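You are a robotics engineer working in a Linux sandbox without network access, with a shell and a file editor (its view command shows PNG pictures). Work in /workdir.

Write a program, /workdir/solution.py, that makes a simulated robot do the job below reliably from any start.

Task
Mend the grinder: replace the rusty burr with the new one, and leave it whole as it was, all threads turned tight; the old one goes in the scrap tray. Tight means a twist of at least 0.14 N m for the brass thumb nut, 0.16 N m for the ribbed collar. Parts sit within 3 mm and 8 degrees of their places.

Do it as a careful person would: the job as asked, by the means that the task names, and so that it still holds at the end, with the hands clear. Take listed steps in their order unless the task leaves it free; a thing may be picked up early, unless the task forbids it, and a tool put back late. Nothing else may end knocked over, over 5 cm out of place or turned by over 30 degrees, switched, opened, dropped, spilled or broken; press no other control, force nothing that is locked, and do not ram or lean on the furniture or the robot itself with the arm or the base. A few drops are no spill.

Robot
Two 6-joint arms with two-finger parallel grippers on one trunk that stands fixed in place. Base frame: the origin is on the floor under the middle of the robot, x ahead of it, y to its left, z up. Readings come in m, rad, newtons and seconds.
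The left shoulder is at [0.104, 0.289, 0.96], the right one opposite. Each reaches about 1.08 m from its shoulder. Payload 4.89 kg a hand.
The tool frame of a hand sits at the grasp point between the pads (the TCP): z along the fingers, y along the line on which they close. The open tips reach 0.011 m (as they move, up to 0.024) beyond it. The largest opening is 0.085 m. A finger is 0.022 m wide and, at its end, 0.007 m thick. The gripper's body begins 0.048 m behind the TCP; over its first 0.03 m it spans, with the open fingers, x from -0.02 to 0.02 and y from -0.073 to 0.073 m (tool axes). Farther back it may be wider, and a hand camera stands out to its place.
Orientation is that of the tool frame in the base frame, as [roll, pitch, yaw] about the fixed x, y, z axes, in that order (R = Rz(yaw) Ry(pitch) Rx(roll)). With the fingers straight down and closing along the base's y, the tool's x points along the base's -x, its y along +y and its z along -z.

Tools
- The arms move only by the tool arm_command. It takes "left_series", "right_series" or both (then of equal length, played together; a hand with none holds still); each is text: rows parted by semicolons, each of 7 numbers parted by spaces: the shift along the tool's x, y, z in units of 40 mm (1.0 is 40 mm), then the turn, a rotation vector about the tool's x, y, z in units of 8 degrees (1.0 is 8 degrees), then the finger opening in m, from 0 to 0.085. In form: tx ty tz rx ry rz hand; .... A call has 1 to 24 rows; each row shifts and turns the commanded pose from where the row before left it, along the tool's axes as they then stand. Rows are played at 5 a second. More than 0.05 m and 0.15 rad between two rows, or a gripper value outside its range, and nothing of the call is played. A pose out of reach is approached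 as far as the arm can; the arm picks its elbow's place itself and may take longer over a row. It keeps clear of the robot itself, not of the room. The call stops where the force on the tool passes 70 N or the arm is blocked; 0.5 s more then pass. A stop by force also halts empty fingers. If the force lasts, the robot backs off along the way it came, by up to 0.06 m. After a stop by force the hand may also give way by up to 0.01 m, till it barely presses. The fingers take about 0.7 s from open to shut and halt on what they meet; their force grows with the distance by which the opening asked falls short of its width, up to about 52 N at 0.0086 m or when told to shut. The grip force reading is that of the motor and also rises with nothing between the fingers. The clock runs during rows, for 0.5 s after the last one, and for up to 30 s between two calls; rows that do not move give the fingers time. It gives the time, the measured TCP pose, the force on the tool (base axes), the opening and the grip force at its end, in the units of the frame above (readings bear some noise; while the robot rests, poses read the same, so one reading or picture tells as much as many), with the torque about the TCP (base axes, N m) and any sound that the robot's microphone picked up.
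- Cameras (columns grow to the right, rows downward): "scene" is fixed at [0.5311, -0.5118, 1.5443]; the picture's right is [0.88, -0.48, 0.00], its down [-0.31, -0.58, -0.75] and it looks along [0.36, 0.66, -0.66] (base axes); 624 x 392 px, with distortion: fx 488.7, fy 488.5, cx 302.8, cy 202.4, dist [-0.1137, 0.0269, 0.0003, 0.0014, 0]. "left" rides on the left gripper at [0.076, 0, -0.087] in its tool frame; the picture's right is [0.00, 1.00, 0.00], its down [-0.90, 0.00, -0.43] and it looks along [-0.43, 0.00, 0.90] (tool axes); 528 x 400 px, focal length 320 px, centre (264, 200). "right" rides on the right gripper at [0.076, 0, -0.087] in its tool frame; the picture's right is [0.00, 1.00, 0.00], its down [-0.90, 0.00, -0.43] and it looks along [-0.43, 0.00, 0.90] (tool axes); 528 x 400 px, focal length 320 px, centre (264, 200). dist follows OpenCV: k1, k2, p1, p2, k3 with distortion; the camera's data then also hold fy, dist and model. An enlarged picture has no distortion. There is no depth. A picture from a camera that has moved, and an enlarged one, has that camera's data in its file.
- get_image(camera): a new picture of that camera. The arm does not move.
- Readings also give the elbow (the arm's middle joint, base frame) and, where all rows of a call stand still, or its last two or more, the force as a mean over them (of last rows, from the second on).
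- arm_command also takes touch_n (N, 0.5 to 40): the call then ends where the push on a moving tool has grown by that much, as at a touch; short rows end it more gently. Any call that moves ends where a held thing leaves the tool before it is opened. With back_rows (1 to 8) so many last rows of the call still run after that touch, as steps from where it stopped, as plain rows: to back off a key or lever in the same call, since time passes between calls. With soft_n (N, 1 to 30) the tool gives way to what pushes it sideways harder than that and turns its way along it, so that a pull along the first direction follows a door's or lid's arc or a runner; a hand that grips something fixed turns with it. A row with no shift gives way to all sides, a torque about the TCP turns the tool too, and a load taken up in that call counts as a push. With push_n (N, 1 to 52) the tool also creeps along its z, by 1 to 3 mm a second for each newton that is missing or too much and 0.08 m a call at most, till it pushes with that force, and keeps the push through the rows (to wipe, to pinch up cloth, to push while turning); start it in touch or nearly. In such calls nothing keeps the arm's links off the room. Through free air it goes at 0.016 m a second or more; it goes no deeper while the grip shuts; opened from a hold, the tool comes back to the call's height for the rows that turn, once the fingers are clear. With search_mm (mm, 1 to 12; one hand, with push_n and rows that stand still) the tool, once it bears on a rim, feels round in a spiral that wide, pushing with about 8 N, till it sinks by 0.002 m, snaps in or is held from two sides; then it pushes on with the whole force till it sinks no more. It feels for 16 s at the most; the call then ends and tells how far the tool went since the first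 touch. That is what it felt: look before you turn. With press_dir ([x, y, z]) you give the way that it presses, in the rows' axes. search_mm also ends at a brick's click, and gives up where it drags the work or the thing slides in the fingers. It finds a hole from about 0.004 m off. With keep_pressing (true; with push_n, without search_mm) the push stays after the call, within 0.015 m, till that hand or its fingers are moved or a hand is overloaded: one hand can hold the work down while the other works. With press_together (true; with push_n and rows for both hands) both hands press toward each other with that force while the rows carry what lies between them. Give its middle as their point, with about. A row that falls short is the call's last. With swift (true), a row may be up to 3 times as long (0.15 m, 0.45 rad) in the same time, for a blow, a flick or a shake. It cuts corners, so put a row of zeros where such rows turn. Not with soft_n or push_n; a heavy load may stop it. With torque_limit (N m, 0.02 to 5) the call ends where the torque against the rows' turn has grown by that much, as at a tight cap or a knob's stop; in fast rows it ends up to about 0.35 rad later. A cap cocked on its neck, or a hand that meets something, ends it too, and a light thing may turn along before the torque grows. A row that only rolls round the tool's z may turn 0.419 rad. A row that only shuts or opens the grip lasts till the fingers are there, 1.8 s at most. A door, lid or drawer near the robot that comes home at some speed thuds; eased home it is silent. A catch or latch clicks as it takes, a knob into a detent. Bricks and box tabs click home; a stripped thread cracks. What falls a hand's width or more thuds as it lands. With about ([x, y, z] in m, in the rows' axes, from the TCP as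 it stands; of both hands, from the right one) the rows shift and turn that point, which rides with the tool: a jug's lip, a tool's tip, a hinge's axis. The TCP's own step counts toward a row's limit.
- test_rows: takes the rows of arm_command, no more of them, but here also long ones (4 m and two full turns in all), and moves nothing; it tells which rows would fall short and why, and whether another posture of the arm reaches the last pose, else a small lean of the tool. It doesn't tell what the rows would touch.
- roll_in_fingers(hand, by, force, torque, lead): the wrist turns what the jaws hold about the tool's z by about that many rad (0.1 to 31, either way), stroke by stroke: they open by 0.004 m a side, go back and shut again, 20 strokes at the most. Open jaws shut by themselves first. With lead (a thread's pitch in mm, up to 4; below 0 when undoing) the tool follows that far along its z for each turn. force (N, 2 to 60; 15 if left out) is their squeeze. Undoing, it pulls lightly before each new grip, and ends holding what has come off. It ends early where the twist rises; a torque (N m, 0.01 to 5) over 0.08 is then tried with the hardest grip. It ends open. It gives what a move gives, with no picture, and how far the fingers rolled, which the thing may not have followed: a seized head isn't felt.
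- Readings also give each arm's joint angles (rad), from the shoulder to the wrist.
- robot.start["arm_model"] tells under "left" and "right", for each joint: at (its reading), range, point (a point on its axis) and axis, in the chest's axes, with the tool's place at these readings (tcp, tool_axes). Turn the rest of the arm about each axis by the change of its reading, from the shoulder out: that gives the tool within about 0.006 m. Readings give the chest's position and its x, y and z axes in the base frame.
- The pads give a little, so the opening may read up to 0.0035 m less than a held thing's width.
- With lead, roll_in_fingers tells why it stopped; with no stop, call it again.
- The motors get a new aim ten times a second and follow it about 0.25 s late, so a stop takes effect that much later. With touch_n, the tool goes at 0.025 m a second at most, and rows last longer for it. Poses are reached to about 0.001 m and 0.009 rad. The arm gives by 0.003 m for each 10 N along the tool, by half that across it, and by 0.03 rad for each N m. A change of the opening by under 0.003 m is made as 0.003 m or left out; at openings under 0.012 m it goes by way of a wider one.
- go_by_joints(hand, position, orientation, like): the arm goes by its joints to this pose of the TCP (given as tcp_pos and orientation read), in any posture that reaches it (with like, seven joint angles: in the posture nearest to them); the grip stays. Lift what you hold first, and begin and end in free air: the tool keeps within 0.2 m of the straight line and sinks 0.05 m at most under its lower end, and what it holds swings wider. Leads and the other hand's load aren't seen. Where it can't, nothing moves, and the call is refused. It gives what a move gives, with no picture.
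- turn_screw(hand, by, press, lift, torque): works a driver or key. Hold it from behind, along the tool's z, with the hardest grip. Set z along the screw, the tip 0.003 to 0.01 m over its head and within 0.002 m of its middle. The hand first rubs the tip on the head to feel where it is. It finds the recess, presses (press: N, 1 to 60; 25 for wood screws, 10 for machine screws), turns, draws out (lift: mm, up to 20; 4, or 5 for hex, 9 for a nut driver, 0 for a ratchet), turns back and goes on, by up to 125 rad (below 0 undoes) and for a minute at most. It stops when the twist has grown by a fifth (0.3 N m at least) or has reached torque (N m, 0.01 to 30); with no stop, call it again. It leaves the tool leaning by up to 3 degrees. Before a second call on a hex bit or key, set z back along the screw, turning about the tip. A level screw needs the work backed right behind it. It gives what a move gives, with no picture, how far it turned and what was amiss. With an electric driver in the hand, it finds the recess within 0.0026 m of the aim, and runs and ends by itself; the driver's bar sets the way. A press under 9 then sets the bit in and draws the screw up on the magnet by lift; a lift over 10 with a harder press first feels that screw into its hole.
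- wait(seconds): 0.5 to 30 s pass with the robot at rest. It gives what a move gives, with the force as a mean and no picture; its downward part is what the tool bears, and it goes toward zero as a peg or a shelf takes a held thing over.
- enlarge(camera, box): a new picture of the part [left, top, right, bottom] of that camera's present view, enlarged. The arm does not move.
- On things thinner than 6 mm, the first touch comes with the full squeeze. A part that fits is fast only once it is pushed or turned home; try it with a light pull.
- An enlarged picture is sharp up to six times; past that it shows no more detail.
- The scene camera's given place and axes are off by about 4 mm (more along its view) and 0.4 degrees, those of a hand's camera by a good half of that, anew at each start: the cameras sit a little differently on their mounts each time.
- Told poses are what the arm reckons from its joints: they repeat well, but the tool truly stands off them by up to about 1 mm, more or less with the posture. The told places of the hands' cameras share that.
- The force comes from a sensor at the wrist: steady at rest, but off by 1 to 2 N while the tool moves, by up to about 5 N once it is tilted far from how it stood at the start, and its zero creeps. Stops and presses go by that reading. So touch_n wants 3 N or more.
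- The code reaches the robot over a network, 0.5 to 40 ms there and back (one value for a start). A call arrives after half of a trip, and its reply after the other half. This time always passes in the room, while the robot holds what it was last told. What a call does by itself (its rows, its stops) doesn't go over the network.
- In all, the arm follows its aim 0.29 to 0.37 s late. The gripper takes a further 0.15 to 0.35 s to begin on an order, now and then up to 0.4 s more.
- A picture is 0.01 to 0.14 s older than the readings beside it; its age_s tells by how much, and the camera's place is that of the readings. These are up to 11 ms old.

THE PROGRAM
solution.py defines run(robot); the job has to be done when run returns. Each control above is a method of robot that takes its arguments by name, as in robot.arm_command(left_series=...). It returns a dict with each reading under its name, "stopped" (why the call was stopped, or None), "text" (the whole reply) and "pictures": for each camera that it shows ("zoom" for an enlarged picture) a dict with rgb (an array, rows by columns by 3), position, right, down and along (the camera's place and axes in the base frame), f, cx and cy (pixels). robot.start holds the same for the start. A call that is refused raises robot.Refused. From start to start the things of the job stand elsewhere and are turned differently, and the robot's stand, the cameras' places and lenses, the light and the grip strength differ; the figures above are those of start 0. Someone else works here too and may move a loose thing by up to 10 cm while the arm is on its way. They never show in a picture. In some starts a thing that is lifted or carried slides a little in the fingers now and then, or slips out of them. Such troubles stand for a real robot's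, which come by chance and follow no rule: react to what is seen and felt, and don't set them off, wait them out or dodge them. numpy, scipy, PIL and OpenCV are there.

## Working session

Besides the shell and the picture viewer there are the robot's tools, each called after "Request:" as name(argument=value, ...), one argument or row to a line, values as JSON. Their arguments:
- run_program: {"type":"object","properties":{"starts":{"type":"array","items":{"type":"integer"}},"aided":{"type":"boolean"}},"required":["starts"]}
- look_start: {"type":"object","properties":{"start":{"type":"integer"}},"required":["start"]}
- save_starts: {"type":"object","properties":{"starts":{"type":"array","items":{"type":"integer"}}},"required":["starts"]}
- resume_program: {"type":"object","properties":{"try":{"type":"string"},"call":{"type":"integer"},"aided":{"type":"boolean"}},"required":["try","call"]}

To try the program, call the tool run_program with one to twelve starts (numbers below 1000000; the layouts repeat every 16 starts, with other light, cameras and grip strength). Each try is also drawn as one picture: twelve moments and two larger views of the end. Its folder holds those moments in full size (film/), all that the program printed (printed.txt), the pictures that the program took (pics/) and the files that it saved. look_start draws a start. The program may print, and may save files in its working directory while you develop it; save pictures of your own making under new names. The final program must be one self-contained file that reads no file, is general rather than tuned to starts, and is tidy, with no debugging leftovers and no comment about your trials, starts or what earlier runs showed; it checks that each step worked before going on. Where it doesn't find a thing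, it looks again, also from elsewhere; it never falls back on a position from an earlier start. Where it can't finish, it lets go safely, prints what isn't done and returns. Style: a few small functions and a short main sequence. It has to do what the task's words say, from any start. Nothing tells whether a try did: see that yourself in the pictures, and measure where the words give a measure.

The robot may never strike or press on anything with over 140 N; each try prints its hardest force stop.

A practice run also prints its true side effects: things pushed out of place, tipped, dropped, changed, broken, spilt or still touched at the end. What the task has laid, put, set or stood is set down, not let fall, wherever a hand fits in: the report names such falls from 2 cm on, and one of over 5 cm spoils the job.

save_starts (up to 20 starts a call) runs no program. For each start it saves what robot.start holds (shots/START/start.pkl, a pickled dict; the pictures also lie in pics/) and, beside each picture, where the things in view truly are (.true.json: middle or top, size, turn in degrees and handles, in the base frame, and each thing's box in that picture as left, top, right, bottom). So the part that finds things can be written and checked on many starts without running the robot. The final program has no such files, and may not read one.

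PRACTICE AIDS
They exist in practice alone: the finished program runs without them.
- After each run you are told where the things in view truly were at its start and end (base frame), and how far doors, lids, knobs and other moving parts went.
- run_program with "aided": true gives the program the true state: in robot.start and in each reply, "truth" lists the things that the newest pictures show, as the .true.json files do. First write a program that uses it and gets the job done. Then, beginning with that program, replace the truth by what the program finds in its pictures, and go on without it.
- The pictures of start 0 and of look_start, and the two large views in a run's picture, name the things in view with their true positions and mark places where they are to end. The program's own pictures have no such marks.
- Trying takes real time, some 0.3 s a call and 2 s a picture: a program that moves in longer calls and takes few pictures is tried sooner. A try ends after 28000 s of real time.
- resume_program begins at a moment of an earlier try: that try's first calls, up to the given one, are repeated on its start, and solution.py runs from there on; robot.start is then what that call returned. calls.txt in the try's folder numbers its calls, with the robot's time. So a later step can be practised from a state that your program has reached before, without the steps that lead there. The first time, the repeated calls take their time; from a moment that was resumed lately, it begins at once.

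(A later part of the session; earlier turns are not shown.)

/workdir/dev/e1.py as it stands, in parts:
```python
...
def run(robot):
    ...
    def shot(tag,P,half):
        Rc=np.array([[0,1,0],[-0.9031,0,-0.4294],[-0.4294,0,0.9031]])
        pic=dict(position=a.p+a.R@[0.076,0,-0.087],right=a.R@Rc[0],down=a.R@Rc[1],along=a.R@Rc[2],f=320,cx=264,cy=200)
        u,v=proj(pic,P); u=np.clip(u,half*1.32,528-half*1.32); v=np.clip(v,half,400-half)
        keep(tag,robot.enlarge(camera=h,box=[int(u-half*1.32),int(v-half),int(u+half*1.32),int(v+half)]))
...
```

View /workdir/dev/o.png

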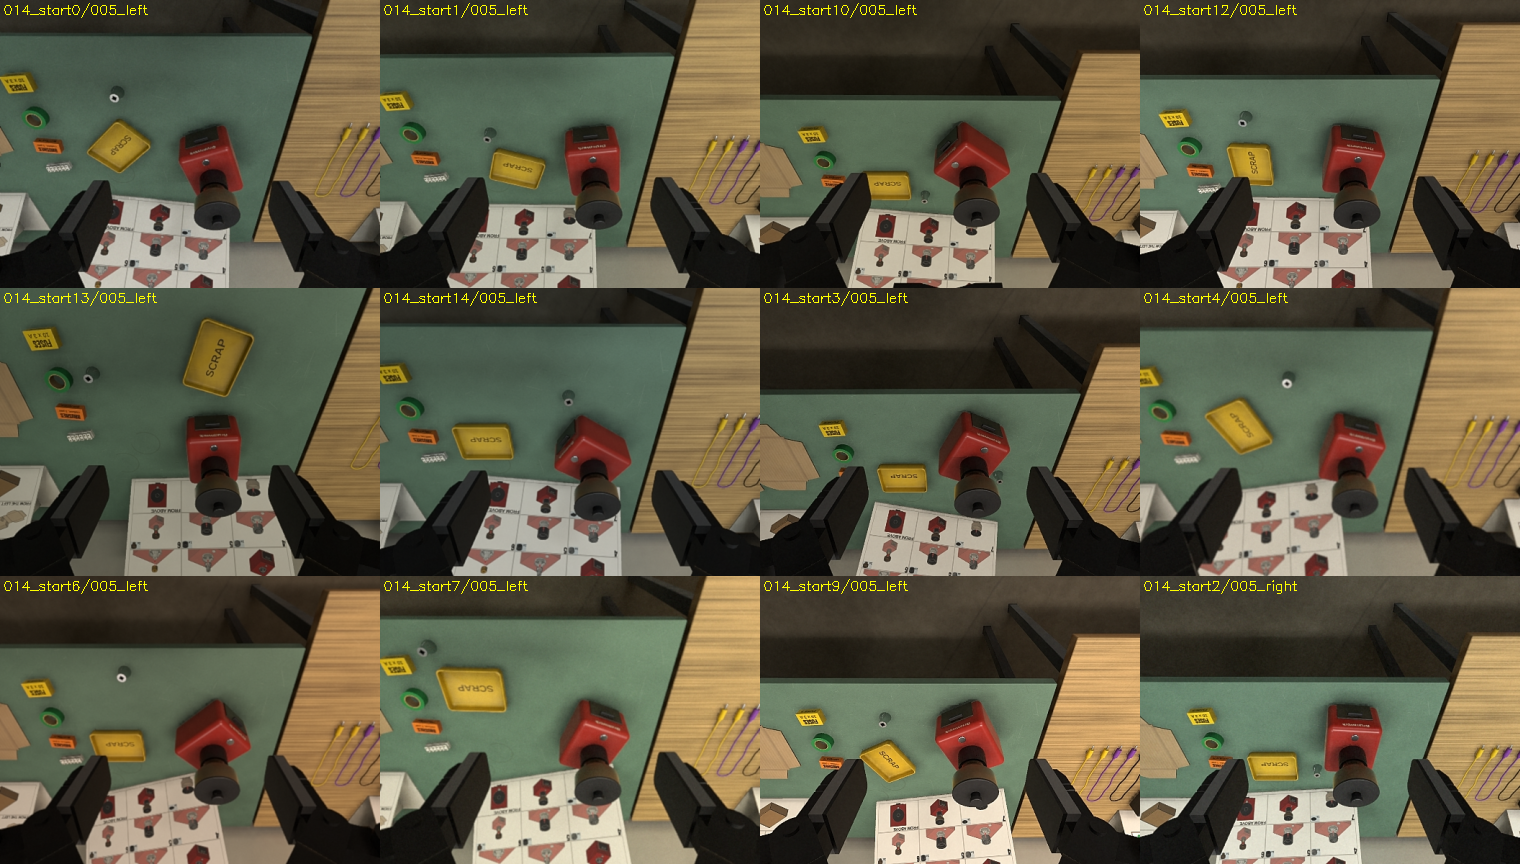

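View /workdir/dev/o2.png

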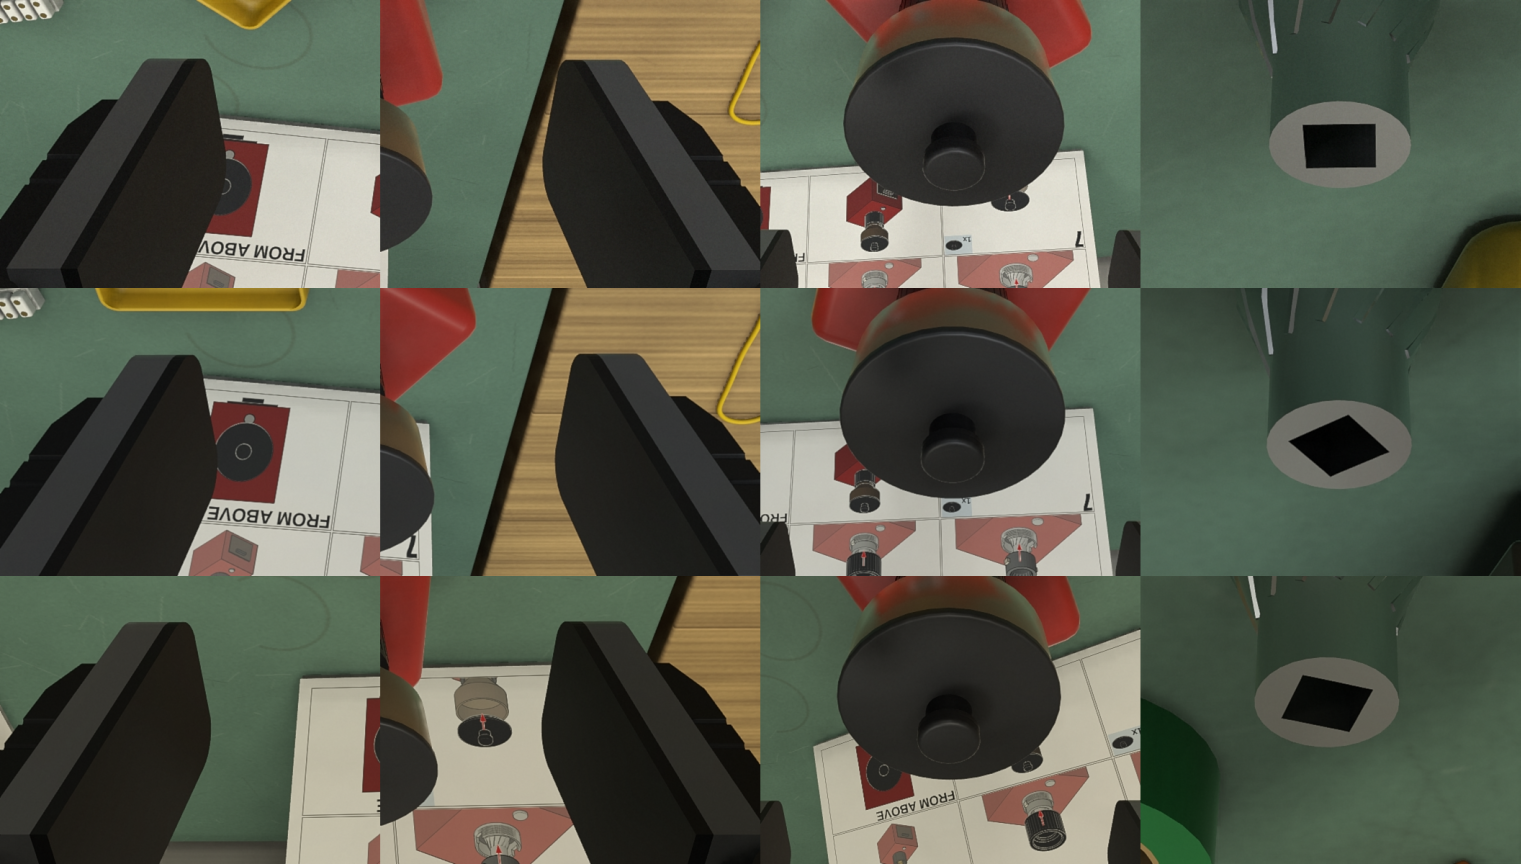

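```bash
cd /workdir; cat > dev/vis.py <<'EOF'
import numpy as np, cv2
from scipy.spatial.transform import Rotation as Rot
from scipy.ndimage import map_coordinates, gaussian_filter1d
UP=np.array([0,0,1.])
def turn(v): return Rot.from_rotvec(v).as_matrix()
class View:
    def __init__(s,pic,shift=np.zeros(3),twist=np.eye(3)):
        axes=np.array([pic['right'],pic['down'],pic['along']])
        s.eye=pic['position']+shift@axes; s.axes=twist@axes
        s.f=pic['f']; s.c=np.array([pic['cx'],pic['cy']])
        s.rgb=pic['rgb'].astype(np.float32)
        s.tone=cv2.GaussianBlur(s.rgb,(0,0),1.0)
    def pixel(s,P):
        d=(P-s.eye)@s.axes.T
        return s.c+s.f*d[...,:2]/d[...,2:]
    def sample(s,uv):
        uv=uv.astype(np.float32)-0.5
        return cv2.remap(s.tone,uv[...,0],uv[...,1],cv2.INTER_LINEAR,borderValue=(np.nan,)*3)
def circle(r,z=0,n=90):
    a=np.arange(n)*2*np.pi/n
    t=np.c_[-np.sin(a),np.cos(a),0*a]
    return np.c_[r*np.cos(a),r*np.sin(a),z+0*a,t]
def line(a,b,n=12):
    a,b=np.array(a),np.array(b)
    return np.c_[np.linspace(a,b,n),np.tile((b-a)/np.linalg.norm(b-a),(n,1))]
def square(h):
    k=0.8*h
    return np.vstack([line((s*h,-k,0),(s*h,k,0)) for s in(1,-1)]+[line((-k,s*h,0),(k,s*h,0)) for s in(1,-1)])
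def edges(v,P,T,reach):
    uv=v.pixel(P); t=v.pixel(P+1e-4*T)-uv; t/=np.linalg.norm(t,axis=1,keepdims=True); n=np.c_[t[:,1],-t[:,0]]
    px=v.f/np.linalg.norm(P.mean(0)-v.eye)
    s=np.arange(-int(reach*px)-3,int(reach*px)+4)*1.0
    prof=sum(v.sample(uv[:,None]+n[:,None]*s[None,:,None]+t[:,None]*k) for k in(-2,0,2))/3
    g=np.nan_to_num(np.linalg.norm(prof[:,2:]-prof[:,:-2],axis=2))
    i=np.clip(np.argmax(g*np.exp(-0.5*(s[1:-1]/(reach*px))**2),1),1,g.shape[1]-2); r=np.arange(len(P))
    for _ in range(2): i=np.clip(i+(g[r,i+1]>g[r,i])-1*(g[r,i-1]>np.maximum(g[r,i],g[r,i+1])),1,g.shape[1]-2)
    a,b,c=g[r,i-1],g[r,i],g[r,i+1]
    off=s[1:-1][i]+np.clip(0.5*(a-c)/np.minimum(a-2*b+c,-1e-6),-1,1)
    return uv+n*off[:,None],n,b,px
def fit(v,shape,p,R,sig,reaches=(0.002,0.001,0.0005)):
    x=np.zeros(6); sig=np.array(sig,float)
    def pts(x): return p+x[:3]+shape[:,:3]@(turn(x[3:])@R).T
    for reach in reaches:
        uv,n,g,px=edges(v,pts(x),shape[:,3:]@(turn(x[3:])@R).T,reach)
        res=lambda x:((v.pixel(pts(x))-uv)*n).sum(1)/px
        for scale in (reach/2,reach/3,reach/5,reach/5):
            r=res(x); J=np.array([(res(x+1e-5*e)-r)/1e-5 for e in np.eye(6)]).T
            w=np.clip(g/8,0,1)**2/(1+(r/scale)**2)**2/0.0003**2
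            x=x-np.linalg.solve(J.T@(J*w[:,None])+np.diag(sig**-2),J.T@(w*r)+x/sig**2)
    r=res(x)
    return p+x[:3],turn(x[3:])@R,np.mean((np.abs(r)<0.0002)&(g>3)),(uv,n,r,g,px)
EOF
cat > dev/ba.py <<'EOF'
import sys; sys.path.insert(0,'dev')
from vis import *
import pickle
from scipy.optimize import least_squares
np.set_printoptions(precision=2,suppress=True,linewidth=170)
out={}
for s in (0,1,4,6,7,12,13):
    d=pickle.load(open(f'runs/014_start{s}/data.pkl','rb'))
    B=[t for t in d['start']['truth'] if t['name']=='new burr'][0]; yaw=np.radians(B['yaw']); B=np.array(B['centre'])+[0,0,.015]
    l=d['log'][0]; pic=l['pic']
    print(s,'mount',1000*l['R'].T@(pic['position']-l['p']),100*l['R'].T@pic['along'],pic['f'])
    obs=[]; shape=np.vstack([circle(0.0085),square(0.0043)])
    for l in d['log'][4:]:
        v=View(l['pic'])
        m=(v.rgb.max(2)<18).astype(np.uint8); n,lab,st,ce=cv2.connectedComponentsWithStats(cv2.morphologyEx(m,cv2.MORPH_OPEN,np.ones((7,7))))
        k=1+np.argmin(np.linalg.norm(ce[1:]-[264,200],axis=1)); ray=np.r_[(ce[k]-v.c)/v.f,1]@v.axes; p=v.eye+ray*(0.77-v.eye[2])/ray[2]
        p,R,q,(uv,n,r,g,px)=fit(v,shape,p,turn(UP*yaw),[.01,.01,.01,1e-4,1e-4,.1])
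        obs.append((l['pic'],uv,n,px,np.abs(r)<0.0002)); 
        if s==0: print('   ',1000*(p-B),q,np.std(r)*1000)
    def res(x):
        sh=np.vstack([circle(0.0085),square(x[10]*1e-3)]); P=B+x[6:9]*1e-3+sh[:,:3]@turn(UP*(yaw+x[9]*1e-2)).T
        o=[]
        for pic,uv,n,px,ok in obs:
            ax=np.array([pic['right'],pic['down'],pic['along']]); e=pic['position']+x[:3]*1e-3@ax; dd=(P-e)@(turn(np.radians(x[3:6]))@ax).T
            o.append(((np.array([pic['cx'],pic['cy']])+pic['f']*dd[:,:2]/dd[:,2:]-uv)*n).sum(1)[ok]/px*1e3/0.5)
        return np.r_[np.concatenate(o),x[:3]/2.5,x[3:6]/0.25]
    r=least_squares(res,np.r_[np.zeros(10),4.3]); print('    cam',r.x[:6],'burr',r.x[6:],'rms mm',np.std(r.fun[:-6])*0.5)
    out[s]=r.x
pickle.dump(out,open('dev/ba.pkl','wb'))
EOF
python3 dev/ba.py
```

```text
0 mount [ 76.44   0.48 -87.67] [-42.89   0.1   90.33] 319.8
    [-1.95  2.37  2.63] 1.0 0.017707929959590883
    [-2.9  -1.99  1.93] 0.2608695652173913 0.3217798327480949
    [-1.9   0.59  2.93] 1.0 0.015815255226177743
    [0.05 1.28 2.75] 0.9855072463768116 0.044029955218408766Traceback (most recent call last):
  File "/workdir/dev/ba.py", line 16, in <module>
    k=1+np.argmin(np.linalg.norm(ce[1:]-[264,200],axis=1)); ray=np.r_[(ce[k]-v.c)/v.f,1]@v.axes; p=v.eye+ray*(0.77-v.eye[2])/ray[2]
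        ~~~~~~~~~^^^^^^^^^^^^^^^^^^^^^^^^^^^^^^^^^^^^^^^^^
    return _wrapfunc(a, 'argmin', axis=axis, out=out, **kwds)
    return bound(*args, **kwds)
ValueError: attempt to get argmin of an empty sequence
```

```bash
cd /workdir; cat >> dev/vis.py <<'EOF'
def plan(v,centre,half,cell):
    k=np.arange(-round(half/cell),round(half/cell)+1)*cell
    P=centre+np.stack(np.broadcast_arrays(k[None,:],k[:,None],0),-1)
    return P,v.sample(v.pixel(P))
def search(v,shape,guess,half,yaws=(0,),cell=None):
    size=np.abs(shape[:,:2]).max(); cell=cell or min(size/16,0.0008)
    P,im=plan(v,guess,half+size+4*cell,cell)
    gy,gx=np.nan_to_num(np.gradient(cv2.GaussianBlur(im,(0,0),0.8),axis=(0,1)))
    e=(gx**2+gy**2).sum(2)+2.0**2
    c,s=(gx**2-gy**2).sum(2)/e,(2*gx*gy).sum(2)/e
    n=int(1.1*size/cell)+2; best=(-1,)
    for yaw in yaws:
        q,t=shape[:,:3]@turn(UP*yaw).T,shape[:,3:]@turn(UP*yaw).T
        j,i=(np.round(q[:,:2]/cell).astype(int)+n).T
        K=np.zeros((2,2*n+1,2*n+1),np.float32)
        np.add.at(K[0],(i,j),t[:,1]**2-t[:,0]**2); np.add.at(K[1],(i,j),-2*t[:,0]*t[:,1])
        S=(cv2.filter2D(c,-1,K[0],borderType=cv2.BORDER_CONSTANT)+cv2.filter2D(s,-1,K[1],borderType=cv2.BORDER_CONSTANT))/len(shape)
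        k=np.unravel_index(S.argmax(),S.shape)
        if S[k]>best[0]: best=(S[k],P[k],yaw)
    return best
EOF
python3 - <<'EOF'
s=open('dev/ba.py').read()
a=s.index("        m=(v.rgb"); b=s.index("        p,R,q")
s=s[:a]+"        sc,p,_=search(v,shape,B,0.01,[yaw])\n"+s[b:]
s=s.replace("[.01,.01,.01,1e-4,1e-4,.1])","[.01,.01,.01,1e-4,1e-4,.1],(.001,.0007,.0005))").replace("1000*(p-B),q,","sc,1000*(p-B),q,")
open('dev/ba.py','w').write(s)
EOF
python3 dev/ba.py
```

```text
0 mount [ 76.44   0.48 -87.67] [-42.89   0.1   90.33] 319.8
    0.9804853 [-1.94  2.36  2.63] 1.0 0.017643701436855837
    0.9726526 [-1.23  1.81  2.73] 1.0 0.015235322891026165
    0.98222005 [-1.9   0.59  2.93] 1.0 0.015910299480919942
    0.86268026 [0.05 1.28 2.76] 0.9855072463768116 0.044081637499489026
    0.9715068 [-0.21  1.4   5.88] 1.0 0.018909945084986154
    0.986076 [-2.06  0.45  5.71] 1.0 0.022669592146471535
    cam [-0.76  1.44  1.6  -0.58 -0.05 -0.07] burr [-1.02  0.94  1.13 -0.25  4.29] rms mm 0.10186461327053474
1 mount [ 75.17  -1.31 -87.16] [-43.05   0.21  90.26] 319.8
    cam [ 0.6   3.83  6.79 -0.71  0.19  0.13] burr [ 0.34 -1.33  1.59  0.17  4.3 ] rms mm 0.0896285635245446
4 mount [ 75.64  -1.53 -87.54] [-43.06  -0.02  90.25] 319.8
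    cam [ 3.42  2.44  6.5  -0.44 -0.06  0.01] burr [-0.42 -1.25  1.22  1.09  4.26] rms mm 0.13410344165812996
6 mount [ 74.36   0.14 -87.53] [-42.96   0.05  90.3 ] 319.8
    cam [ 1.42  1.36  0.82 -0.54  0.04  0.06] burr [ 0.61 -0.14  0.06  0.41  4.28] rms mm 0.09454901121512334
7 mount [ 74.86  -0.79 -87.15] [-43.06   0.2   90.26] 319.8
    cam [-1.5   4.38  7.45 -0.57 -0.14 -0.05] burr [ 0.92 -0.64  0.87 -0.36  4.28] rms mm 0.11251188243418854
12 mount [ 76.69   0.69 -87.93] [-42.98   0.01  90.29] 319.8
    cam [-1.94  3.16  5.75 -0.44 -0.2  -0.15] burr [-1.64 -0.07  0.29 -0.53  4.31] rms mm 0.10043751895973195
13 mount [ 75.72   1.13 -87.41] [-42.96   0.03  90.3 ] 319.8
    cam [ 1.12  3.02  4.9  -0.47  0.19  0.13] burr [-0.41  1.14  0.9   0.15  4.3 ] rms mm 0.09459846139086972
```

```bash
cd /workdir; python3 - <<'EOF'
s=open('dev/ba.py').read()
s=s.replace("sh=np.vstack([circle(0.0085),square","sh=np.vstack([circle(x[11]*1e-3),square").replace("np.r_[np.zeros(10),4.3]","np.r_[np.zeros(10),4.3,8.5]")
s=s.replace("if s==0: print","if 0: print")
open('dev/ba.py','w').write(s)
EOF
python3 dev/ba.py
```

```text
0 mount [ 76.44   0.48 -87.67] [-42.89   0.1   90.33] 319.8
    cam [-0.78 -0.55 -2.81  0.01 -0.05 -0.07] burr [-1.04  0.95  0.92 -0.25  4.42  8.79] rms mm 0.08015676130965547
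1 mount [ 75.17  -1.31 -87.16] [-43.05   0.21  90.26] 319.8
    cam [0.65 1.42 1.33 0.04 0.2  0.13] burr [ 0.34 -1.36  1.32  0.17  4.46  8.86] rms mm 0.06805002920625548
4 mount [ 75.64  -1.53 -87.54] [-43.06  -0.02  90.25] 319.8
    cam [ 3.61  0.34  1.75  0.21 -0.03  0.04] burr [-0.42 -1.27  1.01  1.12  4.4   8.82] rms mm 0.11955551281445267
6 mount [ 74.36   0.14 -87.53] [-42.96   0.05  90.3 ] 319.8
    cam [ 1.47 -0.47 -3.16 -0.    0.04  0.07] burr [ 0.61 -0.16 -0.17  0.41  4.39  8.76] rms mm 0.07499833213285644
7 mount [ 74.86  -0.79 -87.15] [-43.06   0.2   90.26] 319.8
    cam [-1.57  2.11  1.98  0.15 -0.15 -0.06] burr [ 0.94 -0.66  0.65 -0.37  4.44  8.86] rms mm 0.09488620217531114
12 mount [ 76.69   0.69 -87.93] [-42.98   0.01  90.29] 319.8
    cam [-2.03  1.35  1.46  0.13 -0.21 -0.16] burr [-1.65 -0.1   0.1  -0.55  4.43  8.78] rms mm 0.08797417707515637
13 mount [ 75.72   1.13 -87.41] [-42.96   0.03  90.3 ] 319.8
    cam [1.18 1.06 0.4  0.13 0.2  0.13] burr [-0.42  1.14  0.68  0.19  4.43  8.79] rms mm 0.07683419944728175
```

```bash
cd /workdir; cat > dev/fing.py <<'EOF'
import sys; sys.path.insert(0,'dev')
from vis import *
import pickle
from scipy.optimize import least_squares
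np.set_printoptions(precision=2,suppress=True,linewidth=170)
ba=pickle.load(open('dev/ba.pkl','rb'))
ims=[]
for s in ba:
    d=pickle.load(open(f'runs/014_start{s}/data.pkl','rb')); x=ba[s]
    row=[]
    for l,sg in zip(d['log'][1:3],(-1,1)):
        v=View(l['pic'],x[:3]*1e-3,turn(np.radians(x[3:6])))
        y=sg*0.0425
        L=[line((.011,y+sg*.002,.011),(.011,y+sg*.0055,.011)),line((-.006,y,.011),(.007,y,.011)),line((-.011,y,.004),(-.011,y,-.008)),line((.011,y+sg*.007,.008),(.011,y+sg*.007,.001))]
        im=l['pic']['rgb'][:,:,::-1].copy(); o=[]
        for sh in L:
            P=l['p']+sh[:,:3]@l['R'].T
            uv,n,g,px=edges(v,P,sh[:,3:]@l['R'].T,0.0015)
            o.append(np.median(((uv-v.pixel(P))*n).sum(1))/px*1000)
            for q in v.pixel(P): cv2.circle(im,tuple(int(k) for k in q),2,(0,0,255),-1)
            for q in uv: cv2.circle(im,tuple(int(k) for k in q),2,(0,255,255),-1)
        row+=o
        if s in(0,7): ims.append(im)
    print(s,np.array(row),d['log'][1]['op'])
cv2.imwrite('dev/o.png',cv2.resize(np.hstack(ims),None,fx=.75,fy=.75))
EOF
python3 dev/fing.py
```

```text
0 [ 1.62  0.   -0.19  0.09 -1.07 -0.82  0.91  0.56] 0.0852
1 [ 0.44  1.61  0.09 -0.58  1.25  0.53 -0.69 -1.05] 0.0851
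4 [-0.19  0.21 -1.59 -0.88  0.41  1.1  -1.36 -1.6 ] 0.0852
6 [ 0.51 -0.55  1.05  1.67 -0.79  0.03 -0.31 -1.16] 0.0853
7 [ 0.01  1.39 -0.64 -0.03  0.42 -0.09 -0.51 -1.  ] 0.0853
12 [ 1.4  -0.42  0.08  0.19 -1.21 -0.99  1.49  1.17] 0.0852
13 [-0.2  -1.09  1.2   1.42 -1.66 -1.4   1.62  1.01] 0.0851
```

View /workdir/dev/o.png

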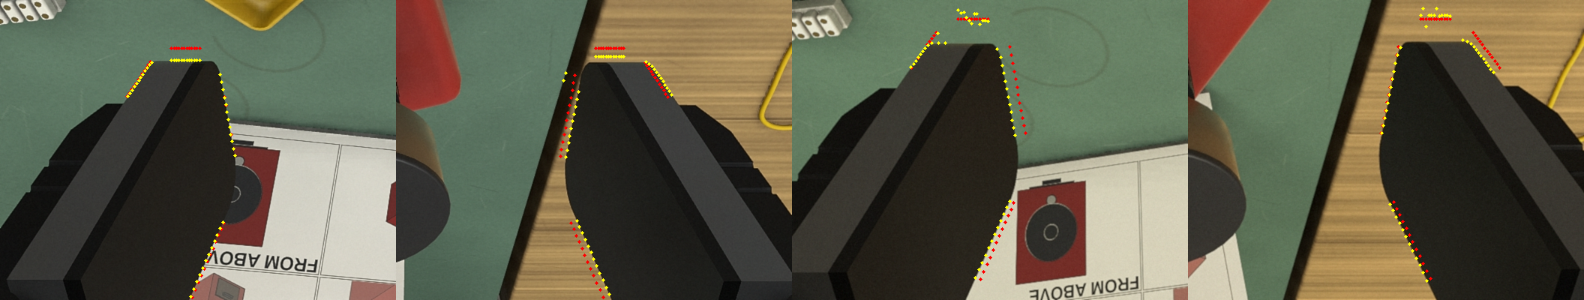

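```bash
cd /workdir; python3 - <<'EOF'
import pickle,numpy as np
from scipy.spatial.transform import Rotation as Rot
np.set_printoptions(precision=2,suppress=True,linewidth=170)
c,s_=np.cos(np.radians(25.43)),np.sin(np.radians(25.43))
Rc=np.array([[0,1,0],[-c,0,-s_],[-s_,0,c]])
for s in (0,1,4,6,7):
    d=pickle.load(open(f'runs/014_start{s}/data.pkl','rb')); print(s)
    for l in d['log'][:1]+d['log'][3:]:
        pic=l['pic']; ax=np.array([pic['right'],pic['down'],pic['along']])
        print('  base',1000*(pic['position']-l['p']-l['R']@[0.076,0,-0.087]),'tool',1000*l['R'].T@(pic['position']-l['p']),'rot',1000*Rot.from_matrix(ax@l['R']@Rc.T).as_rotvec())
EOF
```

```text
0
  base [-0.57  0.47  0.57] tool [ 76.44   0.48 -87.67] rot [-0.56 -0.99  2.42]
  base [-0.42  0.53  0.53] tool [ 76.33   0.4  -87.68] rot [-0.18 -0.41  1.91]
  base [-0.29  0.41  0.55] tool [ 76.19   0.19 -87.69] rot [ 0.95 -0.32  1.62]
  base [-0.21  0.31  0.3 ] tool [ 76.34   0.16 -87.31] rot [-0.51 -0.45  2.1 ]
  base [-0.53  0.98  0.48] tool [ 75.45   0.97 -87.48] rot [-0.38 -1.28  1.31]
  base [-0.62  0.31  0.38] tool [ 75.94  -0.69 -87.38] rot [2.62 0.39 2.44]
  base [-0.72  0.51  0.28] tool [ 76.05  -0.88 -87.28] rot [3.01 0.25 2.82]
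  base [-0.56  0.91  0.4 ] tool [ 75.53   0.96 -87.4 ] rot [-0.96 -1.03  0.52]
1
  base [ 0.77 -1.31  0.33] tool [ 75.17  -1.31 -87.16] rot [ 1.18 -2.1   0.64]
  base [ 0.87 -0.86  1.03] tool [ 74.69  -0.68 -87.63] rot [-0.53 -0.82  1.08]
  base [ 0.79 -1.21  0.65] tool [ 74.59  -0.71 -87.05] rot [-0.18 -0.51  0.23]
  base [ 0.82 -1.28  0.3 ] tool [ 74.68  -0.75 -87.3 ] rot [-0.01 -1.77  0.45]
  base [ 0.87 -0.83  0.3 ] tool [ 76.33  -1.15 -87.3 ] rot [ 2.05 -0.63  1.54]
  base [ 0.4  -1.42  0.45] tool [ 74.93   1.01 -87.45] rot [ 1.31 -0.11  1.57]
  base [ 0.3  -1.12  0.45] tool [ 75.15   0.78 -87.45] rot [1.24 0.03 1.55]
  base [ 0.81 -0.5   0.45] tool [ 76.06  -0.95 -87.46] rot [ 1.45 -0.28  1.02]
4
  base [ 0.25 -1.53  0.6 ] tool [ 75.64  -1.53 -87.54] rot [1.3  0.19 1.44]
  base [ 0.1  -1.81  0.83] tool [ 74.97  -1.63 -87.51] rot [ 0.57 -1.12  1.81]
  base [ 0.03 -1.37  0.54] tool [ 75.03  -1.1  -87.14] rot [ 1.57 -1.14  1.05]
  base [ 0.22 -1.73  0.55] tool [ 74.81  -1.27 -87.55] rot [0.9  1.04 1.5 ]
  base [ 0.05 -1.29  0.63] tool [ 77.02  -0.8  -87.63] rot [ 0.49 -0.52  0.43]
  base [-0.28 -1.43  0.65] tool [ 74.68   0.6  -87.65] rot [ 3.06 -0.68  0.7 ]
  base [-0.58 -1.53  0.45] tool [ 74.42   0.41 -87.45] rot [ 2.97 -0.73  0.9 ]
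  base [-0.29 -1.16  0.4 ] tool [ 77.11  -0.44 -87.4 ] rot [0.57 0.14 1.7 ]
6
  base [1.5  0.14 0.86] tool [ 74.36   0.14 -87.53] rot [ 0.23 -0.51  0.14]
  base [1.68 0.06 0.64] tool [ 74.27   0.49 -87.05] rot [0.21 0.61 1.23]
  base [1.44 0.06 0.34] tool [ 74.83   0.88 -86.82] rot [ 0.03 -0.1   1.08]
  base [1.58 0.09 0.75] tool [ 74.77   0.99 -87.75] rot [-0.33  1.89  0.9 ]
  base [1.41 0.84 0.55] tool [ 74.49  -0.66 -87.55] rot [-0.59 -0.02 -0.5 ]
  base [1.05 0.35 0.35] tool [ 76.89   0.65 -87.36] rot [1.96 0.76 0.22]
  base [ 0.95 -0.05  0.65] tool [ 76.51   0.8  -87.65] rot [1.54 0.58 0.23]
  base [1.49 0.58 0.73] tool [ 74.66  -0.88 -87.72] rot [-0.29 -1.25 -0.73]
7
  base [ 1.09 -0.79  0.39] tool [ 74.86  -0.79 -87.15] rot [ 1.3  -1.91  1.53]
  base [ 0.89 -0.92  0.43] tool [ 74.85  -0.71 -87.05] rot [ 1.1  -0.37 -0.56]
  base [ 0.92 -0.97  0.84] tool [ 74.44  -0.14 -87.19] rot [ 0.33 -0.81  0.63]
  base [ 0.71 -1.22  0.25] tool [ 74.67  -0.46 -87.25] rot [-0.12 -1.87  1.37]
  base [ 0.83 -0.6   0.55] tool [ 75.91  -1.02 -87.55] rot [ 1.92 -0.72  2.39]
  base [ 0.61 -1.17  0.55] tool [ 75.51   1.23 -87.55] rot [ 0.27 -0.02  2.35]
  base [ 0.21 -1.17  0.45] tool [ 75.25   0.93 -87.45] rot [0.18 0.02 2.58]
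  base [ 0.86 -0.48  0.6 ] tool [ 75.8   -0.97 -87.6 ] rot [ 1.08 -1.51  1.26]
```

```bash
cd /workdir; cat > dev/ba.py <<'EOF'
import sys; sys.path.insert(0,'dev')
from vis import *
import pickle
from scipy.optimize import least_squares
np.set_printoptions(precision=2,suppress=True,linewidth=170)
c,s_=np.cos(np.radians(25.43)),np.sin(np.radians(25.43))
Rc=np.array([[0,1,0],[-c,0,-s_],[-s_,0,c]])
def fix(l):
    pic=dict(l['pic']); ax=Rc@l['R'].T
    pic.update(position=l['p']+l['R']@[0.076,0,-0.087],right=ax[0],down=ax[1],along=ax[2]); l['pic']=pic
if __name__=='__main__':
  out={}
  for s in (0,1,4,6,7,12,13):
    d=pickle.load(open(f'runs/014_start{s}/data.pkl','rb'))
    B=[t for t in d['start']['truth'] if t['name']=='new burr'][0]; yaw=np.radians(B['yaw']); B=np.array(B['centre'])+[0,0,.015]
    for l in d['log']: fix(l)
    obs=[]; shape=np.vstack([circle(0.0088),square(0.0044)])
    for l in d['log'][4:]:
        v=View(l['pic'])
        sc,p,_=search(v,shape,B,0.01,[yaw])
        p,R,q,(uv,n,r,g,px)=fit(v,shape,p,turn(UP*yaw),[.01,.01,.01,1e-4,1e-4,.1],(.001,.0007,.0005))
        obs.append((l['pic'],uv,n,px,np.abs(r)<0.0002)); 
    def res(x):
        sh=np.vstack([circle(x[11]*1e-3),square(x[10]*1e-3)]); P=B+x[6:9]*1e-3+sh[:,:3]@turn(UP*(yaw+x[9]*1e-2)).T
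        o=[]
        for pic,uv,n,px,ok in obs:
            ax=np.array([pic['right'],pic['down'],pic['along']]); e=pic['position']+x[:3]*1e-3@ax; dd=(P-e)@(turn(np.radians(x[3:6]))@ax).T
            o.append(((np.array([pic['cx'],pic['cy']])+pic['f']*dd[:,:2]/dd[:,2:]-uv)*n).sum(1)[ok]/px*1e3/0.5)
        return np.r_[np.concatenate(o),x[:3]/2.5,x[3:6]/0.25,(x[11]-8.8)/0.002]
    r=least_squares(res,np.r_[np.zeros(10),4.3,8.8]); print(s,'cam',r.x[:6],'burr',r.x[6:],'rms mm',round(np.std(r.fun[:-7])*0.5,3))
    out[s]=r.x
  pickle.dump(out,open('dev/ba.pkl','wb'))
EOF
python3 dev/ba.py; sed -i 's/^ba=pickle/from ba import fix\nba=pickle/; s/^    row=\[\]/    row=[]; [fix(l) for l in d["log"]]/; s/line((.011,y+sg\*.002,.011),(.011,y+sg\*.0055,.011))/line((.0098,y+sg*.002,.0092),(.0098,y+sg*.0055,.0092))/; s/,0.0015)/,0.002)/' dev/fing.py; python3 dev/fing.py
```

```text
0 cam [-0.27 -0.27 -2.42 -0.    0.05  0.02] burr [-0.13  0.47  0.01 -0.34  4.42  8.8 ] rms mm 0.037
1 cam [0.81 2.25 2.25 0.02 0.26 0.14] burr [-0.2  -0.47  1.36  0.05  4.43  8.8 ] rms mm 0.091
4 cam [3.78 0.99 1.76 0.23 0.   0.07] burr [-0.11  0.28  0.86  1.06  4.39  8.8 ] rms mm 0.061
6 cam [ 1.21 -0.16 -4.26  0.16 -0.03  0.05] burr [-0.42 -0.48  0.17  0.41  4.41  8.8 ] rms mm 0.078
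7 cam [-1.38  2.36  3.57  0.16 -0.12 -0.07] burr [ 0.36  0.03 -0.29 -0.61  4.41  8.8 ] rms mm 0.065
12 cam [-2.07  1.84  0.98  0.17 -0.24 -0.21] burr [-0.48 -0.89 -0.15 -0.7   4.44  8.8 ] rms mm 0.092
13 cam [1.08 1.46 0.64 0.15 0.18 0.08] burr [-0.37  0.01 -0.15 -0.02  4.43  8.8 ] rms mm 0.062
0 [-0.21 -0.01 -0.12  0.36  0.1  -0.04  0.1  -0.37] 0.0852
1 [ 0.35  0.25  0.38  0.48  0.15 -0.2   0.3  -0.21] 0.0851
4 [ 0.7   0.41  0.12  0.65 -0.37 -0.46  0.24 -0.35] 0.0852
6 [ 0.03  0.12 -0.1   0.39  0.09 -0.04  0.1  -0.41] 0.0853
7 [-0.31 -0.01 -0.19  0.26  0.41 -0.    0.28 -0.2 ] 0.0853
12 [-0.17  0.23 -0.28  0.12  0.19 -0.09  0.16 -0.24] 0.0852
13 [-0.13  0.03 -0.1   0.33  0.41  0.14  0.15 -0.35] 0.0851
```

```bash
cd /workdir; cat > dev/dims.py <<'EOF'
import sys; sys.path.insert(0,'dev')
from vis import *
import json
np.set_printoptions(precision=2,suppress=True,linewidth=170)
def load(f):
    j={k:np.array(v) for k,v in json.load(open(f+'.json')).items()}; j['rgb']=cv2.imread(f+'.png')[:,:,::-1]
    j['position']=j['position']-np.array([-0.4,0.5,0.5])*1e-3
    return View(j,np.array([-0.27,-0.27,-2.42])*1e-3)
items=[('lid','005_start0/pics/017_zoom',(0.723,0.300,0.750),0.043,.055),('hopper','005_start0/pics/022_zoom',(0.896,0.196,0.934),0.041,.055),
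('collar','008_start0/pics/082_zoom',(0.799,0.079,0.7765),0.028,.04),('ring','008_start0/pics/109_zoom',(0.820,0.321,0.765),0.0195,.035),
('nut','009_start0/pics/149_zoom',(0.68,0.07,0.754),0.010,.02),('neck','011_start0/pics/190_zoom',(0.896,0.196,0.850),0.0235,.03),
('button','006_start0/pics/048_left',(0.896,0.196,0.842),None,.1),('tray','014_start0/pics/005_left',(0.878,-0.025,0.762),None,.1)]
ims=[]
for name,f,p,r,half in items:
    v=load('runs/'+f); p=np.array(p)
    if r:
        sc,p,_=search(v,circle(r),p,0.005)
        p,R,q,_=fit(v,circle(r),p,np.eye(3),[.01,.01,1e-5,1e-5,1e-5,1e-5])
        rr=np.arange(0.001,r*1.2,0.00005); a=np.arange(180)*np.pi/90
        prof=v.sample(v.pixel(p+rr[None,:,None]*np.c_[np.cos(a),np.sin(a),0*a][:,None]))
        g=np.nanmedian(np.linalg.norm(prof[:,2:]-prof[:,:-2],axis=2),0)
        pk=[(round(rr[i+1]*1e3,2),round(float(g[i]),1)) for i in range(3,len(g)-3) if g[i]==g[i-3:i+4].max() and g[i]>0.7]
        print(name,p*1000,round(float(sc),2),round(q,2),[(float(a),b) for a,b in pk])
    P,im=plan(v,p,half,half/225); im=np.nan_to_num(im)[::-1,:,::-1]; im=(255*(im/255)**0.6).astype(np.uint8).copy()
    for k in range(-10,11):
        x=int(225+k*0.01/half*225); cv2.line(im,(x,222),(x,228),(0,255,255)); cv2.line(im,(222,x),(228,x),(0,255,255))
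    cv2.putText(im,name,(3,14),0,0.5,(0,255,255)); ims.append(im)
cv2.imwrite('dev/o.png',np.vstack([np.hstack(ims[:4]),np.hstack(ims[4:])]))
EOF
python3 dev/dims.py 2>&1 | grep -v Warn
```

```text
lid [722.26 300.75 750.  ] 0.98 0.53 [(8.4, 0.9), (41.85, 1.9), (42.85, 5.9)]
hopper [895.36 196.4  934.  ] 0.85 0.31 [(38.3, 3.2), (38.9, 3.6), (41.5, 2.1), (41.95, 2.6)]
collar [792.84  81.99 776.5 ] 0.57 0.16 [(1.25, 0.8), (2.4, 0.8), (2.7, 0.8), (14.1, 1.1), (14.3, 1.2), (16.1, 1.0), (20.05, 0.7), (20.55, 0.9)]
ring [820.25 321.57 765.  ] 0.98 0.27 [(14.8, 2.0), (15.25, 1.1), (15.8, 1.6), (19.85, 0.9), (20.9, 1.0)]
nut [679.88  69.68 754.  ] 0.99 0.34 [(2.95, 14.0), (3.55, 4.8), (10.25, 8.1), (10.9, 6.6)]
neck [895.28 197.51 850.  ] 0.65 0.59 [(4.35, 1.8), (4.9, 0.9), (5.2, 1.0), (5.5, 0.8), (7.1, 0.7), (7.35, 0.7), (7.7, 0.7), (10.95, 0.7), (19.15, 0.7), (20.15, 18.8), (20.9, 1.4), (21.7, 19.9), (23.5, 35.0), (24.4, 0.7)]
```

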